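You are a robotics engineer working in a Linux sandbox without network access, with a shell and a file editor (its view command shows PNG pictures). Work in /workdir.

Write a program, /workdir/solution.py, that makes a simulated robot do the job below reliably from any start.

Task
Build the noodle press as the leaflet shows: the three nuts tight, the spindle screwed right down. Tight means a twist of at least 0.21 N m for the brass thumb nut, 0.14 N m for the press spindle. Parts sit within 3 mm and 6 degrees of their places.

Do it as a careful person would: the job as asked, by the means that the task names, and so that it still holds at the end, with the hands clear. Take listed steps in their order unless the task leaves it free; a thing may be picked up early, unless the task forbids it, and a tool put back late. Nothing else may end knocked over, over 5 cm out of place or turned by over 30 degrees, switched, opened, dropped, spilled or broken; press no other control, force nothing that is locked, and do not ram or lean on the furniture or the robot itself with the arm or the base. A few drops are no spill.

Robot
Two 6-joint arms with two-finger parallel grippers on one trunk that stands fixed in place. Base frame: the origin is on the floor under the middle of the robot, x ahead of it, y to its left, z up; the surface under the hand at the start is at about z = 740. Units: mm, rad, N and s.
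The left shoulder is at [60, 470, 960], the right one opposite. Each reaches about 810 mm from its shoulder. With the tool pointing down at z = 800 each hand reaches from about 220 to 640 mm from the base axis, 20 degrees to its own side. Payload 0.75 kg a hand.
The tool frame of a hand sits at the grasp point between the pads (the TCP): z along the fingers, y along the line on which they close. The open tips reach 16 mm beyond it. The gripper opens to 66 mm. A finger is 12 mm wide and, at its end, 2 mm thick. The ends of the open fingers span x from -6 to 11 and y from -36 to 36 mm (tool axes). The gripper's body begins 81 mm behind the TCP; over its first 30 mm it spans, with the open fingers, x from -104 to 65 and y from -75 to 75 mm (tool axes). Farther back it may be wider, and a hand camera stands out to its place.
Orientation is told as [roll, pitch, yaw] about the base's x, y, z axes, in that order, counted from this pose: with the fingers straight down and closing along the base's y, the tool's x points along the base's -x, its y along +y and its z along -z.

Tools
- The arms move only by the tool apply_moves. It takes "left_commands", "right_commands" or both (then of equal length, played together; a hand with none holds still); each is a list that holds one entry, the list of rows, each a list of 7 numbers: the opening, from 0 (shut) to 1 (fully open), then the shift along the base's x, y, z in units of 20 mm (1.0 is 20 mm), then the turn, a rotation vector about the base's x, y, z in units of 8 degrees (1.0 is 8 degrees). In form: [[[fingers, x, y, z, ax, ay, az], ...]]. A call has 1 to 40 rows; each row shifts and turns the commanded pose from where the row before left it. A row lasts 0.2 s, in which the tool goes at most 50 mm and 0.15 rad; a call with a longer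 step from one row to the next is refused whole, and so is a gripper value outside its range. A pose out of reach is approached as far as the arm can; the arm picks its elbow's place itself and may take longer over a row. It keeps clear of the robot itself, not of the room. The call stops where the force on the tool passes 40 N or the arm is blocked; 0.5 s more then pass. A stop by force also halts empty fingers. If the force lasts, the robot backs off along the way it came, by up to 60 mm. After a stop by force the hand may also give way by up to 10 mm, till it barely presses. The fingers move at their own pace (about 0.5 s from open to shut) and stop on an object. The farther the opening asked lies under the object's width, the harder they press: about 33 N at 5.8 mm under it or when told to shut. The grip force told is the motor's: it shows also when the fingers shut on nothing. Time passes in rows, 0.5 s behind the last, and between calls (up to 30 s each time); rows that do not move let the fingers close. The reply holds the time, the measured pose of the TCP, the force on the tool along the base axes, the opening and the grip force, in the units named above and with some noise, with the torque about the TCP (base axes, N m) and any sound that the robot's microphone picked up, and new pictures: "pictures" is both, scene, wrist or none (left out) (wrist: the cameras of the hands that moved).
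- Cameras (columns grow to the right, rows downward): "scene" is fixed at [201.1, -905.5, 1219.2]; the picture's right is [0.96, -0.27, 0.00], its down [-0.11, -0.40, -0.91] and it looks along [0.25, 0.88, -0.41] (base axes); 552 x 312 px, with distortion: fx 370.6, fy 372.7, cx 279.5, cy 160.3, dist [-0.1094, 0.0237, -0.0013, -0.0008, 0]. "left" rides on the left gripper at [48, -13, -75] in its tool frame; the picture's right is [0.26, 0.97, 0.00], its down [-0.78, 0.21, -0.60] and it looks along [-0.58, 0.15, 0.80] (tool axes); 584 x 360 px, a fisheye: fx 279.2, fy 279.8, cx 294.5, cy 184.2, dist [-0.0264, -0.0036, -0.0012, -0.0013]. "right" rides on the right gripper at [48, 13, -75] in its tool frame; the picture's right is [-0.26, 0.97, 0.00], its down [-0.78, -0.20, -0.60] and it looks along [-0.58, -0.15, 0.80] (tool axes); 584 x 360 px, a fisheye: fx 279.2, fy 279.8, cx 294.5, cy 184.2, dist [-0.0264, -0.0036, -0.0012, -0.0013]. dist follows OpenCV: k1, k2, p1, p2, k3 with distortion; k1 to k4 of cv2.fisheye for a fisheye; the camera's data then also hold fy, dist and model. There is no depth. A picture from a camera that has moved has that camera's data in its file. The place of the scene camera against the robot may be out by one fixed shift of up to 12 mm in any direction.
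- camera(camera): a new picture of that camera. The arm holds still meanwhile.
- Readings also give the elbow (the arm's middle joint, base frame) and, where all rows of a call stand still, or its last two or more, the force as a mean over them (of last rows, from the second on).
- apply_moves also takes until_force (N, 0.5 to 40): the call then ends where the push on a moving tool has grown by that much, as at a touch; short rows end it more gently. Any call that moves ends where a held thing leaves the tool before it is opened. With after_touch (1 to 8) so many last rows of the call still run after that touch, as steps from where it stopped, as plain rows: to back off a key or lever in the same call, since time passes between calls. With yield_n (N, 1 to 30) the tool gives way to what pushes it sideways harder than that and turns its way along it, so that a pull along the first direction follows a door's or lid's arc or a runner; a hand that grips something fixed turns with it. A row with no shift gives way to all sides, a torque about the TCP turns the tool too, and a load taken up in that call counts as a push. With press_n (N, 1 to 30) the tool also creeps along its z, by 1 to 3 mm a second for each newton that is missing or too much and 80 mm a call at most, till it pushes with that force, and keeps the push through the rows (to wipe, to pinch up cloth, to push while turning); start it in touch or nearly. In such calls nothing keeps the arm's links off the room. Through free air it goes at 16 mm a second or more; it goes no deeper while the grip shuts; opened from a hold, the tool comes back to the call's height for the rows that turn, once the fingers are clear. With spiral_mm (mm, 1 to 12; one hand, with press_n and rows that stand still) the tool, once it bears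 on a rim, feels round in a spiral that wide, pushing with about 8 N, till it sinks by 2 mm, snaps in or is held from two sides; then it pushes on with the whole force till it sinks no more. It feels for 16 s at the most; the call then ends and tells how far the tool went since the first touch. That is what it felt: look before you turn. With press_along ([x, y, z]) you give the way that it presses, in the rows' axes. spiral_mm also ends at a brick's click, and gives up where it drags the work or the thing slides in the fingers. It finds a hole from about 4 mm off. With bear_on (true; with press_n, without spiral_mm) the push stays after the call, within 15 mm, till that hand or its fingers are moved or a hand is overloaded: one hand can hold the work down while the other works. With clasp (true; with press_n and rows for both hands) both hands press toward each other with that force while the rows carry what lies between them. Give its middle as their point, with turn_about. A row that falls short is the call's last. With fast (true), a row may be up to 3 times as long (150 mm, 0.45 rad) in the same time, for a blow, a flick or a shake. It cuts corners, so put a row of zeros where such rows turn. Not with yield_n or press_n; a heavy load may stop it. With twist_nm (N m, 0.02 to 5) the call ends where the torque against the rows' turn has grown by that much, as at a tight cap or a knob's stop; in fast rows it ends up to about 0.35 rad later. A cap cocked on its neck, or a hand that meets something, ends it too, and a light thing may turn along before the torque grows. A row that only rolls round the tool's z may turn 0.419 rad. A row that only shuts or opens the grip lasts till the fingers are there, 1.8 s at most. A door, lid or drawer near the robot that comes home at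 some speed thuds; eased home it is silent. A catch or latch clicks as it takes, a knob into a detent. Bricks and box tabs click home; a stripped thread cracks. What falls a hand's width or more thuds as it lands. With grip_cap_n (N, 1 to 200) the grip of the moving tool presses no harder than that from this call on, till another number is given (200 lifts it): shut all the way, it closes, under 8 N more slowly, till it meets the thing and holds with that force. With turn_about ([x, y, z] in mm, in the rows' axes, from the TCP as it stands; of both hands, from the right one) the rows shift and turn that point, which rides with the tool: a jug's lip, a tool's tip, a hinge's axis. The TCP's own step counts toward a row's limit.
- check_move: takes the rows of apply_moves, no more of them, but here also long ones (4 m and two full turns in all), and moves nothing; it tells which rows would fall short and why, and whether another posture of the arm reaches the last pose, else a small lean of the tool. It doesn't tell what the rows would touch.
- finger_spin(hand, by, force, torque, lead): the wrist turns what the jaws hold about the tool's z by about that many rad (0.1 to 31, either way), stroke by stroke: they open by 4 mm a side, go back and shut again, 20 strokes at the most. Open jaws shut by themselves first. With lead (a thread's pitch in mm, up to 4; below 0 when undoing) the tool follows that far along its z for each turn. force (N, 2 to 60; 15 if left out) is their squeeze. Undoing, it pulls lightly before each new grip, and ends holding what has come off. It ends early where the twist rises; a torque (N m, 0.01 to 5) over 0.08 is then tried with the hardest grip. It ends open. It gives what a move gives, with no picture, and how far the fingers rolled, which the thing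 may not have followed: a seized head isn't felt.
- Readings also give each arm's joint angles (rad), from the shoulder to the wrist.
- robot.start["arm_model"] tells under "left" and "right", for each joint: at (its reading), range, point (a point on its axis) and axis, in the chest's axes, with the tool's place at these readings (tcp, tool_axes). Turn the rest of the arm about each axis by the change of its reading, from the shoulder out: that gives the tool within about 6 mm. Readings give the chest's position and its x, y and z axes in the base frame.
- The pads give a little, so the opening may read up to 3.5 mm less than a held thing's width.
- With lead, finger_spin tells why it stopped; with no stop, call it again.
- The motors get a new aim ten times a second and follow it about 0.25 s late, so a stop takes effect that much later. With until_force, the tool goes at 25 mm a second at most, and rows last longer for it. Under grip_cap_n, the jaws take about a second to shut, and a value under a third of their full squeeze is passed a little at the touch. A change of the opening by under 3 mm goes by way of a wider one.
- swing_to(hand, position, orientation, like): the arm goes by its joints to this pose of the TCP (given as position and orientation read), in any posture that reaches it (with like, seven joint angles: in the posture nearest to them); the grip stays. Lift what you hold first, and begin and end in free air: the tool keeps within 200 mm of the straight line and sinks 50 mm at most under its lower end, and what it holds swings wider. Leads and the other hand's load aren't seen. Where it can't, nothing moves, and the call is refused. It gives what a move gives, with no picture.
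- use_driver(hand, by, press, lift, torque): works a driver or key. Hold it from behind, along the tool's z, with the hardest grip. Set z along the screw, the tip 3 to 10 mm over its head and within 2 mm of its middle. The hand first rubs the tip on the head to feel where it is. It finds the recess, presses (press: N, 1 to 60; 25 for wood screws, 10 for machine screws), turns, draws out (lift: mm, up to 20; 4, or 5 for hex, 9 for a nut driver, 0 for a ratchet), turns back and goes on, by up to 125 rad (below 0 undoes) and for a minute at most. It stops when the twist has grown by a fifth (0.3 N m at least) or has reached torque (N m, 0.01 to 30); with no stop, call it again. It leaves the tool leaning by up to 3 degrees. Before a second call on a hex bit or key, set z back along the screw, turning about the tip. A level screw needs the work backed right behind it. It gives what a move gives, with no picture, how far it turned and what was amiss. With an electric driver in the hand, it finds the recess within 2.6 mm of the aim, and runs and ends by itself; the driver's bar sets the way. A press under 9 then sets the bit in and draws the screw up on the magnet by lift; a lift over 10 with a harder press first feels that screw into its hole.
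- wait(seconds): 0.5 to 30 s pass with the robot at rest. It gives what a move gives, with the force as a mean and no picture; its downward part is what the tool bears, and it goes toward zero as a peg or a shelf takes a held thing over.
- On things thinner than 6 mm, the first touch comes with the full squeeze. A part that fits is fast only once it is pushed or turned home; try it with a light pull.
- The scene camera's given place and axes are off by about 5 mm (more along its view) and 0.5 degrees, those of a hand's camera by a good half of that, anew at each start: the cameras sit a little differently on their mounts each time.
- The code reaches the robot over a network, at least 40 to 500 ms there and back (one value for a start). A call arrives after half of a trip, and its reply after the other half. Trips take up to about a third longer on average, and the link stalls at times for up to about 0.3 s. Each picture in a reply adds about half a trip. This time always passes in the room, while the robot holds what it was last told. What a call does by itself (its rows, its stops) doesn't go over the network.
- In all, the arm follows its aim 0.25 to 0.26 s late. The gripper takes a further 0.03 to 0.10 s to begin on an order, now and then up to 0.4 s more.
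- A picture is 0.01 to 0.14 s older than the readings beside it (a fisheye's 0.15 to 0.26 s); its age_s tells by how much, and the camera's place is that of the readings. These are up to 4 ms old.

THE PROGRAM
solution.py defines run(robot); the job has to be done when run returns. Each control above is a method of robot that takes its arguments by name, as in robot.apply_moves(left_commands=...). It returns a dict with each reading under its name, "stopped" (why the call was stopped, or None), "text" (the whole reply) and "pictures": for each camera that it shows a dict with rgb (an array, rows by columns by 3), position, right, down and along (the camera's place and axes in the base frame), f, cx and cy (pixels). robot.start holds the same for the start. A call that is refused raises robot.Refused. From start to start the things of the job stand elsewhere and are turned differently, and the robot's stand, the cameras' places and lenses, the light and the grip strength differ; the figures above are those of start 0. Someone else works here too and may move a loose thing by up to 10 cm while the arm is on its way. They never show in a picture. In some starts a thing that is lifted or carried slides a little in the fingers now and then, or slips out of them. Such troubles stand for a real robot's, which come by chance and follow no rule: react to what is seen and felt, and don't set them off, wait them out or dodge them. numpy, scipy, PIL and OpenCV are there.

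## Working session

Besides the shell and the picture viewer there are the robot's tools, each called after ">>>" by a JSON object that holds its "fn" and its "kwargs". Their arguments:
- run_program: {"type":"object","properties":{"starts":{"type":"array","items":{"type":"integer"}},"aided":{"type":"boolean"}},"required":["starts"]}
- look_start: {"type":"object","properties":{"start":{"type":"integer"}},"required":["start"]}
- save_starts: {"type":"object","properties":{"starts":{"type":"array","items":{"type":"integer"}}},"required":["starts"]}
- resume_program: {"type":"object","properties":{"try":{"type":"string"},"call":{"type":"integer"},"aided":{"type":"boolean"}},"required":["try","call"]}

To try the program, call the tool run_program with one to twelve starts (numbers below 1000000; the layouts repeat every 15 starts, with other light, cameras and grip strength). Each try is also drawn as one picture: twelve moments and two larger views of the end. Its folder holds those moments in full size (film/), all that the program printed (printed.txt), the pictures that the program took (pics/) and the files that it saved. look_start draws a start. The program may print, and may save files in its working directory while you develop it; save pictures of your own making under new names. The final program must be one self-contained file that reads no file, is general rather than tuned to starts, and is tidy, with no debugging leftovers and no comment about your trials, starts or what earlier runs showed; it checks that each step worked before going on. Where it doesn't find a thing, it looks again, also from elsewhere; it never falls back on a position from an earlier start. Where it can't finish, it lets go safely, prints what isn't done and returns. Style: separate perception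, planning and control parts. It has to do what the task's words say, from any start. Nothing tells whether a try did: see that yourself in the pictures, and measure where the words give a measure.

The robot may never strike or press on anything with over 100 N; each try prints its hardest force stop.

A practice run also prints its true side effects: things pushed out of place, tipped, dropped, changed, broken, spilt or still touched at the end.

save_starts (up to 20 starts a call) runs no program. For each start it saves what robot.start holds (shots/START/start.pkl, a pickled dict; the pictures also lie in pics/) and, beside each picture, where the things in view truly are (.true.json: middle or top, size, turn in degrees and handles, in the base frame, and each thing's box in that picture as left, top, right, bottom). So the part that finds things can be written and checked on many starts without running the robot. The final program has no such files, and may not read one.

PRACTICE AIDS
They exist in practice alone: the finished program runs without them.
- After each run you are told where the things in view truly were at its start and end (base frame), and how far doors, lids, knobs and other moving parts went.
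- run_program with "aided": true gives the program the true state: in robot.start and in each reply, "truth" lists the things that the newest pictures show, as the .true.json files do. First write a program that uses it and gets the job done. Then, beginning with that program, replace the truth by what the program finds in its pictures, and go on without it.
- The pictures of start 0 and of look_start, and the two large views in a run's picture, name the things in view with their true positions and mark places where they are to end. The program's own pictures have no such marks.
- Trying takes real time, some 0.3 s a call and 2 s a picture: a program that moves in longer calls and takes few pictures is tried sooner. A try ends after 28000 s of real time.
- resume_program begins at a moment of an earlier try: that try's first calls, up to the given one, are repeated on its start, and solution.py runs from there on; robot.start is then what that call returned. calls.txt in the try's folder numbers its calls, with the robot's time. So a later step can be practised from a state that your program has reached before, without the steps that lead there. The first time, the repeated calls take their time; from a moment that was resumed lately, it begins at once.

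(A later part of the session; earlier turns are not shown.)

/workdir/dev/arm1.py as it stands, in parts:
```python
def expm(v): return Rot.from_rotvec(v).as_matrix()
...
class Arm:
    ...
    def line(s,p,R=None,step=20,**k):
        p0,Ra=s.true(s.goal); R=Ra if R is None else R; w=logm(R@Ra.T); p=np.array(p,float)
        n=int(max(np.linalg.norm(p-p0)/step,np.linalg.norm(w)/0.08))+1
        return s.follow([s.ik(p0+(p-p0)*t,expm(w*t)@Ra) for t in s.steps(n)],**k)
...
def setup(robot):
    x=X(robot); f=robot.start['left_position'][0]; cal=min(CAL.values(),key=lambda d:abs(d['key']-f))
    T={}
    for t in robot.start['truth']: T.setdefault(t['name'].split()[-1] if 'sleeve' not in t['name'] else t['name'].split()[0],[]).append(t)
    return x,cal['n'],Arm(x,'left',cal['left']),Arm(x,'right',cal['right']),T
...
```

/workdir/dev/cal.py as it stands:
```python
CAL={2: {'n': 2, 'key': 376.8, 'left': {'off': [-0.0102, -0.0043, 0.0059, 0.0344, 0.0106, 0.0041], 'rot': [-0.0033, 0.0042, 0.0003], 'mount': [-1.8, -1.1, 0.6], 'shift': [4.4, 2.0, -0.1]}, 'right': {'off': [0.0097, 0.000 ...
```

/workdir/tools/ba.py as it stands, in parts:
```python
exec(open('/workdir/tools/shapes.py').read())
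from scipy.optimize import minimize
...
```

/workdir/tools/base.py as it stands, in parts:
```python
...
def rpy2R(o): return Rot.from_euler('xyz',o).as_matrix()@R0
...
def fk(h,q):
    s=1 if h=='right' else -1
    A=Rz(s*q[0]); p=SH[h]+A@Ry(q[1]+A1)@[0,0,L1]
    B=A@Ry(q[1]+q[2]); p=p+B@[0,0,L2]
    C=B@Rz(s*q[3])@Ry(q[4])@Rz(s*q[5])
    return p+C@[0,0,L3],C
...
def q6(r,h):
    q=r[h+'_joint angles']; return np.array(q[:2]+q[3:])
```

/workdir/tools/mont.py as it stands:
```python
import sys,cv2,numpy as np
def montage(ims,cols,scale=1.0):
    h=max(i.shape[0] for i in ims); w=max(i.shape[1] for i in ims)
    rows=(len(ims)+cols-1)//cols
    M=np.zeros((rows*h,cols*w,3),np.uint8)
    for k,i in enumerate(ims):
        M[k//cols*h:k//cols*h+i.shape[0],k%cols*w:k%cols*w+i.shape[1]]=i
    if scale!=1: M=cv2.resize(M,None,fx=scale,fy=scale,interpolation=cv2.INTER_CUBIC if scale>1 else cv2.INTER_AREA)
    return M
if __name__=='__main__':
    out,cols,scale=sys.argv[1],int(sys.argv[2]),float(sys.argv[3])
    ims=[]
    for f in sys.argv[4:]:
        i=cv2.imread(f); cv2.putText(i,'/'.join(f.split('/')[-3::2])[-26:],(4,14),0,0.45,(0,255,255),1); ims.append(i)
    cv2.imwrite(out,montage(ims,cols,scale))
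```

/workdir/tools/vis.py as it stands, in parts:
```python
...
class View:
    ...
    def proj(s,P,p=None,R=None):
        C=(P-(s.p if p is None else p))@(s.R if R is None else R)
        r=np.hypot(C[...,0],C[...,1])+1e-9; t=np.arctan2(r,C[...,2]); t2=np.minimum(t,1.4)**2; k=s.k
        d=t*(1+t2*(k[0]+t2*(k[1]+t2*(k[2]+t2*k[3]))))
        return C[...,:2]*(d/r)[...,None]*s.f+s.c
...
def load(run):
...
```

>>> {"fn": "run_program", "kwargs": {"starts": [2,3,7,8], "aided": true}}

```text
start 2: the program ran to its end; ended at 72 s after 52 calls; force stops 0; side effects: none; picture: runs/012_start2/film.png
truly, at the start (base frame, mm): iron press foot middle [415.0, -50.0, 814.0], turned -90.0 degrees; catch dish middle [274.0, -429.0, 761.0], turned -62.0 degrees; long steel sleeve middle [288.0, 184.0, 780.0], turned 116.0 degrees; short black sleeve middle [470.0, 375.0, 762.0], turned 133.0 degrees; long steel sleeve middle [388.0, 200.0, 780.0], turned -79.0 degrees; short black sleeve middle [343.0, 114.0, 772.0], turned -61.0 degrees; long steel sleeve middle [274.0, 356.0, 780.0], turned -56.0 degrees; short black sleeve middle [391.0, 322.0, 772.0], turned 36.0 degrees; red cup holder middle [487.0, 262.0, 754.0], turned -90.0 degrees; brass noodle cup middle [255.0, -245.0, 775.0], turned 28.0 degrees; piston middle [382.0, 389.0, 771.0], turned -134.0 degrees; blue bridge middle [461.0, -364.0, 762.0], turned 17.0 degrees; brass thumb nut middle [562.0, 145.0, 757.0], turned -25.0 degrees; brass thumb nut middle [482.0, 128.0, 757.0], turned -5.0 degrees; brass thumb nut middle [416.0, 152.0, 757.0], turned 3.0 degrees; press spindle middle [504.0, -213.0, 782.0], turned 30.0 degrees
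truly, at the end (base frame, mm): iron press foot middle [415.0, -50.0, 814.0], turned -90.0 degrees; catch dish middle [274.0, -429.0, 761.0], turned -62.0 degrees; long steel sleeve middle [288.0, 184.0, 780.0], turned 116.0 degrees; short black sleeve middle [470.0, 375.0, 762.0], turned 133.0 degrees; long steel sleeve middle [388.0, 200.0, 780.0], turned -79.0 degrees; short black sleeve middle [343.0, 114.0, 772.0], turned -61.0 degrees; long steel sleeve middle [274.0, 356.0, 780.0], turned -56.0 degrees; short black sleeve middle [391.0, 322.0, 772.0], turned 36.0 degrees; red cup holder middle [484.0, 267.0, 754.0], turned -85.0 degrees; brass noodle cup middle [255.0, -245.0, 775.0], turned 28.0 degrees; piston middle [383.0, 388.0, 771.0], turned -133.0 degrees; blue bridge middle [461.0, -364.0, 762.0], turned 17.0 degrees; brass thumb nut middle [562.0, 145.0, 757.0], turned -25.0 degrees; brass thumb nut middle [482.0, 128.0, 757.0], turned -5.0 degrees; brass thumb nut middle [416.0, 152.0, 757.0], turned 3.0 degrees; press spindle middle [504.0, -213.0, 782.0], turned 30.0 degrees
start 2
  settle  [-1.5 -0.6 -2.8]8 [-0.3  0.6 -0.9]6
at l 13.4 [444.  304.9 768.3] e [0.  0.5 0.8] F [0.5, -0.8, 2.0] T [0.01, 0.07, -0.02] w 33.1 0.2 
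grip l 14.5 [444.  305.2 767.8] e [0.  0.8 0.3] F [0.3, -0.7, 5.5] T [0.01, -0.01, 0.05] w 17.6 30.9 
    truth holder [486.0, 261.0, 754.0] -90.0 0
lift l 17.5 [442.4 304.8 925.8] e [-1.6  0.4 -4.2] F [-0.6, 0.0, -5.1] T [0.13, 0.02, -0.02] w 17.6 31.1 
    truth holder [484.0, 262.0, 900.0] -90.0 11
    truth holder [484.0, 264.0, 895.0] -91.0 14
    truth holder [484.0, 262.0, 754.0] -90.0 0
  settle  [-0.1  1.1 -1.3]5 [ 1.1  0.1 -0.6]6
at l 35.5 [433.7 262.7 767.6] e [-0.5  0.7  0.1] F [0.4, 0.2, 1.8] T [0.03, 0.06, -0.01] w 32.8 0.0 
grip l 36.5 [433.9 262.3 767.4] e [-0.3  0.3 -0.1] F [0.8, 0.8, 5.8] T [0.06, 0.06, -0.08] w 10.5 30.6 
    truth holder [484.0, 266.0, 754.0] -86.0 0
lift l 39.6 [433.2 262.1 926.2] e [-1.   0.1 -3.8] F [0.8, -0.4, -5.7] T [-0.03, 0.05, -0.05] w 10.5 31.5 
    truth holder [484.0, 266.0, 911.0] -86.0 2
    truth holder [484.0, 267.0, 913.0] -86.0 2
    truth holder [484.0, 267.0, 754.0] -85.0 0
  settle  [ 1.4 -0.3  0.9]7 [-0.4 -0.5  0. ]3
at l 59.3 [380.5 388.4 798. ] e [-1.5 -0.6 -0. ] F [0.2, -0.3, 2.2] T [0.04, 0.03, 0.01] w 39.8 0.1 
grip l 60.4 [379.  388.9 797. ] e [-3.  -0.1 -1. ] F [-1.2, 0.0, 1.1] T [-0.02, -0.07, 0.03] w 14.8 31.3 
    truth piston [381.0, 388.0, 771.0] -134.0 1
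lift l 63.0 [381.7 388.  930.7] e [-0.3 -1.   0.7] F [-0.4, -1.0, -3.5] T [-0.01, -0.08, 0.03] w 14.8 31.2 
    truth piston [384.0, 387.0, 905.0] -134.0 1
    truth piston [384.0, 387.0, 904.0] -134.0 0
    truth piston [383.0, 388.0, 771.0] -133.0 0

start 3: the program crashed; ended at 89 s after 70 calls; force stops 0; side effects: none; picture: runs/012_start3/film.png
truly, at the start (base frame, mm): iron press foot middle [475.0, -14.0, 814.0], turned -91.0 degrees; catch dish middle [362.0, -403.0, 761.0], turned 125.0 degrees; long steel sleeve middle [302.0, 426.0, 770.0], turned -12.0 degrees; short black sleeve middle [370.0, 293.0, 772.0], turned -96.0 degrees; long steel sleeve middle [418.0, 417.0, 770.0], turned 69.0 degrees; short black sleeve middle [295.0, 289.0, 772.0], turned -47.0 degrees; long steel sleeve middle [597.0, 114.0, 770.0], turned -84.0 degrees; short black sleeve middle [615.0, 75.0, 762.0], turned -100.0 degrees; red cup holder middle [539.0, 269.0, 754.0], turned 178.0 degrees; brass noodle cup middle [407.0, -175.0, 775.0], turned 34.0 degrees; piston middle [307.0, 368.0, 781.0], turned 177.0 degrees; blue bridge middle [606.0, -391.0, 762.0], turned -103.0 degrees; brass thumb nut middle [580.0, 167.0, 757.0], turned -90.0 degrees; brass thumb nut middle [521.0, 130.0, 757.0], turned 26.0 degrees; brass thumb nut middle [450.0, 167.0, 757.0], turned -90.0 degrees; press spindle middle [540.0, -172.0, 782.0], turned -90.0 degrees
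truly, at the end (base frame, mm): iron press foot middle [475.0, -14.0, 814.0], turned -91.0 degrees; catch dish middle [359.0, -389.0, 761.0], turned 114.0 degrees; long steel sleeve middle [302.0, 426.0, 770.0], turned -12.0 degrees; short black sleeve middle [370.0, 293.0, 772.0], turned -96.0 degrees; long steel sleeve middle [418.0, 417.0, 770.0], turned 69.0 degrees; short black sleeve middle [295.0, 289.0, 772.0], turned -47.0 degrees; long steel sleeve middle [597.0, 114.0, 770.0], turned -84.0 degrees; short black sleeve middle [615.0, 75.0, 762.0], turned -100.0 degrees; red cup holder middle [539.0, 269.0, 754.0], turned 178.0 degrees; brass noodle cup middle [407.0, -175.0, 775.0], turned 33.0 degrees; piston middle [307.0, 368.0, 781.0], turned 177.0 degrees; blue bridge middle [606.0, -391.0, 762.0], turned -103.0 degrees; brass thumb nut middle [580.0, 167.0, 757.0], turned -90.0 degrees; brass thumb nut middle [521.0, 130.0, 757.0], turned 26.0 degrees; brass thumb nut middle [450.0, 167.0, 757.0], turned -90.0 degrees; press spindle middle [541.0, -172.0, 782.0], turned -90.0 degrees
[-0.05, 0.07, 0.06] w 66.0 0.1 
grip r 57.3 [ 407.3 -176.2  801.5] e [ 0.3 -1.2  0.5] F [0.9, 1.1, 7.8] T [-0.17, 0.02, -0.04] w 55.4 32.1 
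    truth cup [407.0, -175.0, 775.0] 34.0 0
lift r 59.9 [ 406.2 -175.8  924.5] e [-0.8 -0.8 -5.5] F [0.5, -0.6, -4.9] T [0.06, -0.03, -0.01] w 55.4 31.6 
    truth cup [406.0, -176.0, 898.0] 34.0 1
    truth cup [407.0, -175.0, 899.0] 34.0 1
    truth cup [407.0, -175.0, 775.0] 33.0 0
  settle  [ 1.2 -0.8 -4.4]3 [-0.4 -0.3 -1.9]7
at r 77.8 [ 540.6 -172.7  815.1] e [ 0.6 -0.7  5.1] F [-0.4, -0.3, 0.8] T [-0.04, 0.08, -0.02] w 45.9 0.0 
grip r 79.4 [ 541.1 -172.4  814.9] e [ 1.1 -0.4  4.9] F [1.0, 1.7, 4.8] T [-0.05, 0.04, 0.01] w 20.7 32.1 
    truth spindle [540.0, -171.0, 782.0] -90.0 1
lift r 82.0 [ 539.5 -171.6  929.5] e [-0.5  0.4 -0.5] F [-6.5, -4.8, -3.8] T [-0.03, -0.06, -0.03] w 20.7 31.9 
    truth spindle [539.0, -172.0, 897.0] -90.0 1
    truth spindle [540.0, -172.0, 899.0] -90.0 1
    truth spindle [541.0, -172.0, 782.0] -90.0 0
Traceback (most recent call last):
  File "solution.py", line 162, in run
    try: globals()['t%d'%n](x,l,r,T)
         ~~~~~~~~~~~~~~~~~~^^^^^^^^^
  File "solution.py", line 202, in t3
    if ik('right',p+[0,0,130],R) is not None: pick(r,p,R,.7,'spindle'); back(r,p,R,.7,'spindle')
                                                                        ~~~~^^^^^^^^^^^^^^^^^^^^
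  File "solution.py", line 174, in back
    a.by([0,0,-60],step=40); a.by([0,0,60],step=40); truth(a.x,a.h,name,p); a.line(p+[0,0,1],hold=2); a.hand(w); a.line(p-R[:,2]*80); truth(a.x,a.h,name,p); a.by([0,0,80])
                                                                                                                                                             ~~~~^^^^^^^^^^
  File "solution.py", line 117, in by
    def by(s,d,**k): return s.line(s.true(s.goal)[0]+d,**k)
                            ~~~~~~^^^^^^^^^^^^^^^^^^^^^^^^^
  File "solution.py", line 116, in line
    return s.follow([s.ik(p0+(p-p0)*t,expm(w*t)@Ra) for t in s.steps(n)],**k)
                     ~~~~^^^^^^^^^^^^^^^^^^^^^^^^^^
  File "solution.py", line 90, in ik
    if q is None: raise RuntimeError('unreachable %s'%p)
                  ^^^^^^^^^^^^^^^^^^^^^^^^^^^^^^^^^^^^^^
RuntimeError: unreachable [ 540. -172.  970.]

start 7: the program ran to its end; ended at 80 s after 24 calls; force stops 0; side effects: none; picture: runs/012_start7/film.png
truly, at the start (base frame, mm): iron press foot middle [497.0, -57.0, 814.0], turned -87.0 degrees; catch dish middle [385.0, -351.0, 761.0], turned -176.0 degrees; long steel sleeve middle [358.0, 116.0, 780.0], turned -6.0 degrees; short black sleeve middle [442.0, 111.0, 772.0], turned -95.0 degrees; long steel sleeve middle [351.0, 64.0, 770.0], turned 63.0 degrees; short black sleeve middle [420.0, 52.0, 749.0], turned -177.0 degrees; long steel sleeve middle [351.0, 219.0, 780.0], turned 11.0 degrees; short black sleeve middle [554.0, 112.0, 772.0], turned 129.0 degrees; red cup holder middle [580.0, 291.0, 754.0], turned 57.0 degrees; brass noodle cup middle [476.0, -226.0, 775.0], turned -62.0 degrees; piston middle [363.0, 383.0,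 776.0], turned -35.0 degrees; blue bridge middle [547.0, -387.0, 762.0], turned 94.0 degrees; brass thumb nut middle [639.0, 98.0, 757.0], turned -33.0 degrees; brass thumb nut middle [595.0, 148.0, 757.0], turned -179.0 degrees; brass thumb nut middle [454.0, 179.0, 757.0], turned 170.0 degrees; press spindle middle [649.0, -222.0, 782.0], turned 33.0 degrees
truly, at the end (base frame, mm): iron press foot middle [497.0, -57.0, 814.0], turned -87.0 degrees; catch dish middle [385.0, -351.0, 761.0], turned -176.0 degrees; long steel sleeve middle [358.0, 116.0, 780.0], turned -6.0 degrees; short black sleeve middle [442.0, 111.0, 772.0], turned -95.0 degrees; long steel sleeve middle [351.0, 64.0, 770.0], turned 63.0 degrees; short black sleeve middle [420.0, 52.0, 749.0], turned -177.0 degrees; long steel sleeve middle [351.0, 219.0, 780.0], turned 11.0 degrees; short black sleeve middle [554.0, 112.0, 772.0], turned 129.0 degrees; red cup holder middle [580.0, 291.0, 754.0], turned 57.0 degrees; brass noodle cup middle [476.0, -226.0, 775.0], turned -62.0 degrees; piston middle [363.0, 383.0, 776.0], turned -35.0 degrees; blue bridge middle [547.0, -387.0, 762.0], turned 94.0 degrees; brass thumb nut middle [639.0, 98.0, 757.0], turned -33.0 degrees; brass thumb nut middle [595.0, 148.0, 757.0], turned -179.0 degrees; brass thumb nut middle [454.0, 179.0, 757.0], turned 170.0 degrees; press spindle middle [649.0, -222.0, 782.0], turned 33.0 degrees
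start 7

start 8: the program ran to its end; ended at 109 s after 67 calls; force stops 0; side effects: none; picture: runs/012_start8/film.png
truly, at the start (base frame, mm): iron press foot middle [415.0, -50.0, 814.0], turned -90.0 degrees; catch dish middle [299.0, -400.0, 761.0], turned -123.0 degrees; long steel sleeve middle [285.0, 141.0, 780.0], turned 42.0 degrees; short black sleeve middle [341.0, 115.0, 772.0], turned 28.0 degrees; long steel sleeve middle [369.0, 414.0, 770.0], turned 130.0 degrees; short black sleeve middle [415.0, 380.0, 749.0], turned -2.0 degrees; long steel sleeve middle [412.0, 238.0, 780.0], turned -55.0 degrees; short black sleeve middle [596.0, 117.0, 761.0], turned 95.0 degrees; red cup holder middle [531.0, 305.0, 754.0], turned -22.0 degrees; brass noodle cup middle [294.0, -204.0, 775.0], turned 4.0 degrees; piston middle [288.0, 383.0, 776.0], turned 119.0 degrees; blue bridge middle [467.0, -417.0, 762.0], turned -166.0 degrees; brass thumb nut middle [547.0, 41.0, 747.0], turned -42.0 degrees; brass thumb nut middle [465.0, 117.0, 757.0], turned -90.0 degrees; brass thumb nut middle [390.0, 154.0, 757.0], turned 38.0 degrees; press spindle middle [470.0, -214.0, 782.0], turned 103.0 degrees
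truly, at the end (base frame, mm): iron press foot middle [415.0, -50.0, 814.0], turned -90.0 degrees; catch dish middle [299.0, -400.0, 761.0], turned -123.0 degrees; long steel sleeve middle [285.0, 141.0, 780.0], turned 42.0 degrees; short black sleeve middle [341.0, 115.0, 772.0], turned 28.0 degrees; long steel sleeve middle [369.0, 414.0, 770.0], turned 130.0 degrees; short black sleeve middle [415.0, 380.0, 749.0], turned -2.0 degrees; long steel sleeve middle [412.0, 238.0, 780.0], turned -55.0 degrees; short black sleeve middle [596.0, 117.0, 761.0], turned 95.0 degrees; red cup holder middle [531.0, 305.0, 754.0], turned -22.0 degrees; brass noodle cup middle [294.0, -204.0, 775.0], turned 4.0 degrees; piston middle [288.0, 383.0, 776.0], turned 119.0 degrees; blue bridge middle [467.0, -417.0, 762.0], turned -166.0 degrees; brass thumb nut middle [547.0, 41.0, 747.0], turned -42.0 degrees; brass thumb nut middle [465.0, 117.0, 757.0], turned -90.0 degrees; brass thumb nut middle [380.0, 11.0, 883.0], turned -6.0 degrees; press spindle middle [470.0, -214.0, 782.0], turned 103.0 degrees
.5 -2.5]6 [-0.3 -1.   0.9]3
    truth nut [379.0, 12.0, 906.0] 25.0 0
  settle  [ 1.1 -1.5  6.6]10 [-0.3  0.5 -1.7]3
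ins l 32.9 [380.4   8.8 903.8] e [-0.1 -1.3  5.3] F [1.8, -3.1, 1.4] T [0.03, -0.01, -0.01] w 27.3 33.3 
    truth nut [380.0, 11.0, 893.0] 23.0 2
roll l 35.3 [376.4  12.3 901.2] e [-4.1  2.2  2.7] F [-2.0, 2.7, 8.7] T [0.23, 0.04, 0.12] w 27.3 32.5 
    truth nut [380.0, 11.0, 890.0] -139.0 0
back l 41.0 [378.1  10.1 899.1] e [-2.4 -0.1  1.6] F [-1.8, 2.4, 0.1] T [-0.07, -0.01, -0.04] w 37.4 0.1 
roll l 45.6 [379.1  10.9 898.2] e [-1.4  0.7  0.7] F [-1.1, 0.2, 0.0] T [0.1, -0.03, 0.06] w 28.1 33.4 
    truth nut [380.0, 11.0, 889.0] -98.0 0
back l 51.4 [379.3  10.1 896.9] e [-1.2 -0.   0.4] F [0.5, -1.6, 0.6] T [0.01, 0.02, -0.06] w 37.1 0.1 
roll l 56.0 [378.6  11.1 895.8] e [-1.9  1.  -0.7] F [-3.8, 5.0, 0.4] T [0.01, -0.05, 0.07] w 27.7 33.1 
    truth nut [380.0, 11.0, 888.0] -58.0 0
back l 61.8 [378.6  10.6 895.5] e [-1.9  0.5  0. ] F [-1.2, -0.1, 0.6] T [0.08, 0.03, -0.05] w 36.7 0.1 
roll l 66.4 [379.3  10.7 894.6] e [-1.2  0.6 -0.9] F [-0.5, 0.3, 0.0] T [0.13, 0.01, 0.05] w 27.3 33.0 
    truth nut [380.0, 11.0, 887.0] -18.0 0
back l 72.1 [379.   10.7 895.5] e [-1.5  0.6  1. ] F [-1.3, 1.5, 0.1] T [-0.05, 0.02, -0.05] w 37.1 0.0 
roll l 76.7 [378.7  11.1 894.4] e [-1.8  1.  -0.1] F [-3.7, 5.1, 0.6] T [0.03, -0.07, 0.05] w 28.1 32.8 
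    truth nut [380.0, 11.0, 886.0] 21.0 0
back l 82.4 [378.1  11.3 891.9] e [-2.4  1.2 -1.6] F [-1.9, 1.5, 0.0] T [0.05, 0.0, -0.03] w 37.1 0.1 
roll l 87.1 [378.6  11.2 891.1] e [-1.9  1.1 -2.4] F [-0.8, 1.1, 0.1] T [0.02, 0.07, 0.06] w 27.7 32.9 
    truth nut [380.0, 11.0, 885.0] 62.0 0
back l 92.8 [379.   10.2 891.2] e [-1.5  0.1 -1.3] F [2.3, -3.8, 1.3] T [0.06, 0.0, -0.05] w 36.7 0.1 
roll l 97.4 [379.6  10.3 890.4] e [-0.9  0.2 -2.1] F [0.6, -1.4, -0.6] T [0.18, -0.06, 0.05] w 27.3 32.9 
    truth nut [380.0, 11.0, 884.0] 102.0 0
back l 103.1 [379.5  10.5 890.1] e [-1.   0.4 -1.4] F [-1.4, 0.2, -0.7] T [-0.04, 0.0, -0.04] w 37.1 0.0 
roll l 106.5 [376.2  14.2 889.8] e [0. 0. 0.] F [-2.3, 4.0, 3.7] T [0.02, 0.11, -0.29] w 26.9 33.0 stopped in row 8 (left hand): the torque grew by the amount asked; the commanded pose is now the measured one
    truth nut [380.0, 11.0, 883.0] -6.0 0
    truth iron press foot [415.0, -50.0, 814.0] -90.0 0
    truth brass thumb nut [547.0, 41.0, 747.0] -42.0 0
    truth brass thumb nut [465.0, 117.0, 757.0] -90.0 0
    truth brass thumb nut [380.0, 11.0, 883.0] -6.0 0
```

```bash
cd /workdir; head -24 runs/012_start3/printed.txt | cut -c1-150; python - <<'E'
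import cv2,glob,sys
sys.path.insert(0,'tools')
from mont import montage
fs=sorted(glob.glob('runs/012_start7/pics/*left.png'))[1:]
ims=[cv2.flip(((cv2.imread(f)[90:360,130:430]/255.)**0.6*255).astype('uint8'),-1) for f in fs]
cv2.imwrite('view/a.png',montage(ims,4,1.3))
E
```

```text
start 3
  settle  [-1.5  0.2 -2.1]8 [ 0.4  0.9 -0.3]6
at r 12.0 [ 362.6 -357.9  775.4] e [0.6 0.4 0.1] F [1.3, 0.5, 0.9] T [-0.01, 0.06, 0.02] w 25.8 0.0 
grip r 13.1 [ 362.8 -358.4  775.4] e [ 0.8 -0.1  0.2] F [0.7, 1.5, 4.9] T [-0.08, 0.07, 0.03] w 2.7 32.0 
    truth dish [360.0, -399.0, 761.0] 122.0 0
lift r 15.9 [ 362.3 -355.3  929.4] e [ 0.3  3.  -0.6] F [0.6, -0.1, -2.9] T [0.05, -0.12, 0.0] w 2.7 32.1 
    truth dish [360.0, -398.0, 915.0] 122.0 1
    truth dish [360.0, -399.0, 915.0] 122.0 1
    truth dish [359.0, -399.0, 761.0] 121.0 0
    truth dish [359.0, -399.0, 761.0] 121.0 0
  settle  [ 0.8 -0.4 -0.3]3 [-0.5  0.5 -0.3]4
at r 33.7 [ 359.  -355.7  775.3] e [ 0.  -0.2 -0.2] F [0.6, 1.0, 1.5] T [-0.03, 0.04, -0.02] w 26.9 0.1 
grip r 34.8 [ 359.  -355.8  775.3] e [-0.  -0.3 -0.2] F [-1.4, 0.8, 8.7] T [-0.47, -0.02, 0.0] w 8.2 31.8 
    truth dish [356.0, -392.0, 761.0] 117.0 0
lift r 37.5 [ 359.4 -354.6  930.5] e [0.4 0.9 0.5] F [-0.2, 0.8, -2.2] T [0.0, -0.05, -0.02] w 2.4 32.0 
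    truth dish [357.0, -388.0, 901.0] 118.0 25
    truth dish [358.0, -388.0, 900.0] 118.0 25
    truth dish [359.0, -389.0, 761.0] 114.0 0
    truth dish [359.0, -389.0, 761.0] 114.0 0
  settle  [-0.3  0.7  1.1]4 [1.4 0.6 0.3]7
at r 55.8 [ 407.  -175.9  801.7] e [ 0.  -0.9  0.7] F [1.2, -0.1, 2.4] T [-0.05, 0.07, 0.06] w 66.0 0.1 
grip r 57.3 [ 407.3 -176.2  801.5] e [ 0.3 -1.2  0.5] F [0.9, 1.1, 7.8] T [-0.17, 0.02, -0.04] w 55.4 32.1 
    truth cup [407.0, -175.0, 775.0] 34.0 0
lift r 59.9 [ 406.2 -175.8  924.5] e [-0.8 -0.8 -5.5] F [0.5, -0.6, -4.9] T [0.06, -0.03, -0.01] w 55.4 31.6 
```

View /workdir/view/a.png

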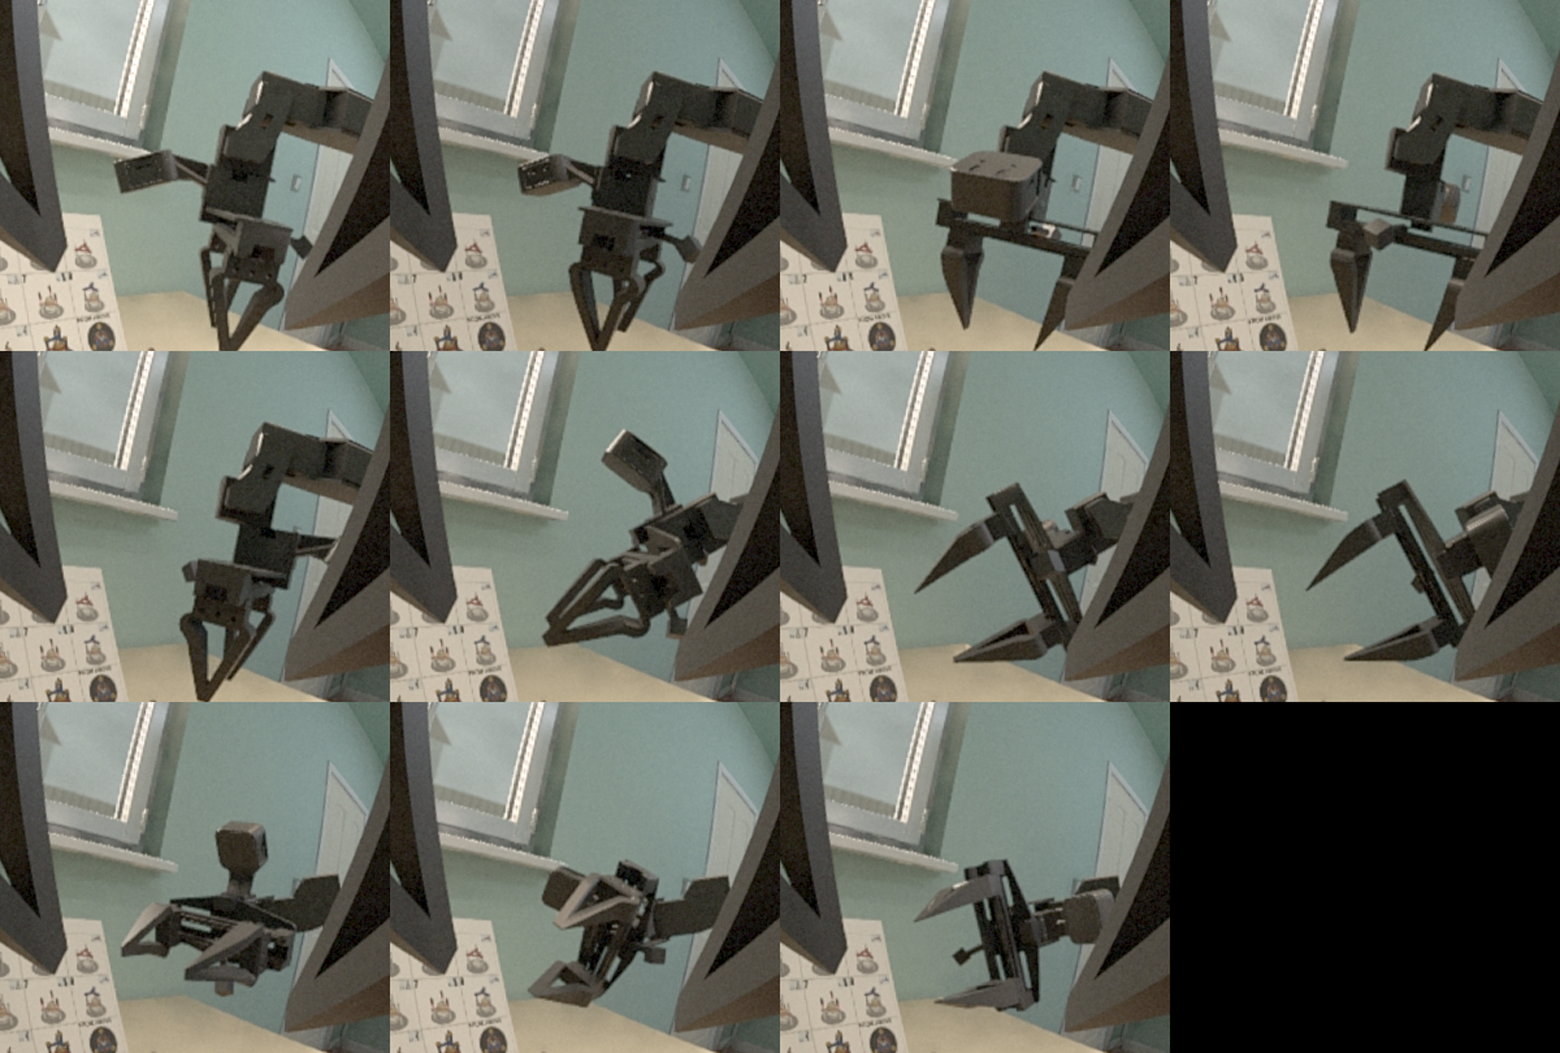

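```bash
cd /workdir; cat > /tmp/c1.py <<'E'
exec(open('/workdir/tools/shapes.py').read()); exec(open('/workdir/dev/cal.py').read())
V=[v for v in load('runs/012_start7') if v.hand=='left'][1:]; c=CAL[7]
def true(h,r):
    p,R=fk(h,q6(r,h)+c[h]['off']); return p+c[h]['shift'],R
xs=np.arange(-125,85,2.); ys=np.arange(-90,91,2.); zs=np.arange(-260,25,2.)
G=np.stack(np.meshgrid(xs,ys,zs,indexing='ij'),-1).reshape(-1,3); miss=np.zeros(len(G))
bg=np.max([v.rgb.astype(float).sum(2) for v in V],0)
for v in V:
    p0,Ra=np.array(v.read['left_position']),rpy2R(v.read['left_orientation']); p,R=true('left',v.read)
    v.p=p+R@(Ra.T@(v.p0-p0)+c['left']['mount']); v.R=R@expm(c['left']['rot'])@Ra.T@v.R0
    pr,Rr=true('right',v.read); u=v.proj(G@Rr.T+pr).astype(np.float32)
    g=v.rgb.astype(float).sum(2); m=((g>0.72*bg)&(g>130)).astype(np.uint8); m=cv2.erode(m,np.ones((3,3),np.uint8))
    k=np.round(u).astype(int); ok=(k[:,0]>=0)&(k[:,0]<584)&(k[:,1]>=0)&(k[:,1]<360); miss[ok]+=m[k[ok,1],k[ok,0]]
O=miss.reshape(len(xs),len(ys),len(zs))
def show(A,a,b):
    im=cv2.resize(cv2.cvtColor((255-np.clip(A,0,3)*80).astype(np.uint8),8),None,fx=5,fy=5,interpolation=0)
    for i,t in enumerate(a):
        if round(t)%20 in(0,1): cv2.line(im,(0,i*5+2),(2000,i*5+2),(0,150,255)); cv2.putText(im,str(int(t)),(0,i*5),0,.4,(0,0,255))
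    for i,t in enumerate(b):
        if round(t)%20 in(0,1): cv2.line(im,(i*5+2,0),(i*5+2,2000),(0,150,255)); cv2.putText(im,str(int(t)),(i*5,12),0,.35,(0,0,255))
    return im
k=(zs>-112)&(zs<-60)
cv2.imwrite('view/a.png',montage([show(O.min(1).T,zs,xs),show(O.min(0).T,zs,ys),show(O[:,:,k].min(2).T,ys,xs)],3))
E
python /tmp/c1.py
```

```text
(no output)
```

View /workdir/view/a.png

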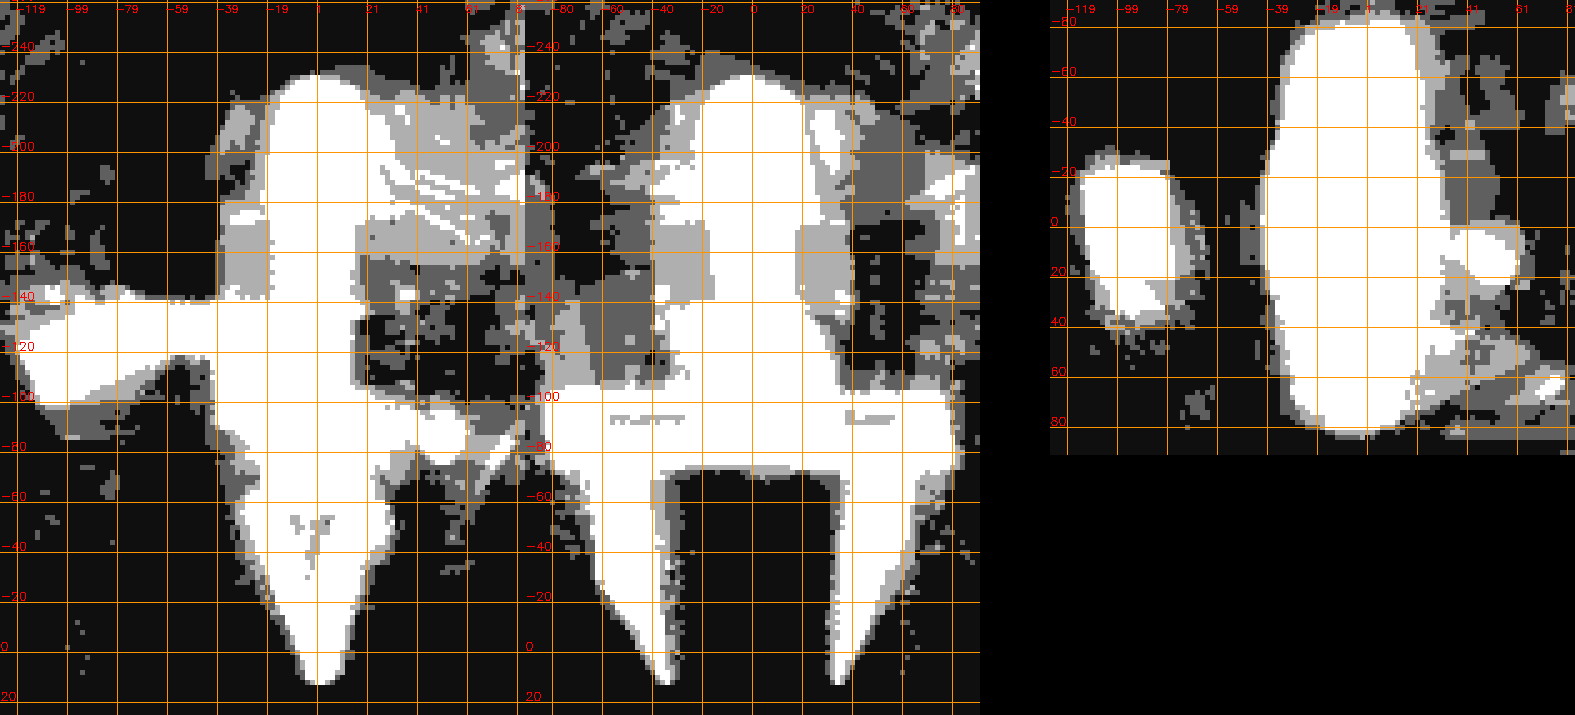

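```bash
cd /workdir; grep -c heard runs/012_start8/printed.txt; python - <<'E'
exec(open('/workdir/tools/shapes.py').read())
import pickle
for e in pickle.load(open('runs/012_start8/log.pkl','rb'))[1:]:
    if 'heard' in e[2].get('text',''): print([l for l in e[2]['text'].split('\n') if 'heard' in l])
V=[v for v in load('runs/005_start3') if v.hand=='left'][-4:]
ims=[]
for v in V:
    im=cv2.resize(((v.rgb[...,::-1]/255.)**0.5*255).astype('uint8'),None,fx=1.33,fy=1.33,interpolation=cv2.INTER_CUBIC); print(v.read['left_gripper_width'])
    for k in range(0,584,50): cv2.line(im,(int(k*1.33),0),(int(k*1.33),6),(0,255,255)); cv2.putText(im,str(k),(int(k*1.33),18),0,.4,(0,255,255))
    for k in range(0,360,50): cv2.line(im,(0,int(k*1.33)),(6,int(k*1.33)),(0,255,255)); cv2.putText(im,str(k),(8,int(k*1.33)),0,.4,(0,255,255))
    ims.append(im)
cv2.imwrite('view/a.png',montage(ims,2))
E
```

```text
0
66.0
20.1
0.0
40.1
```

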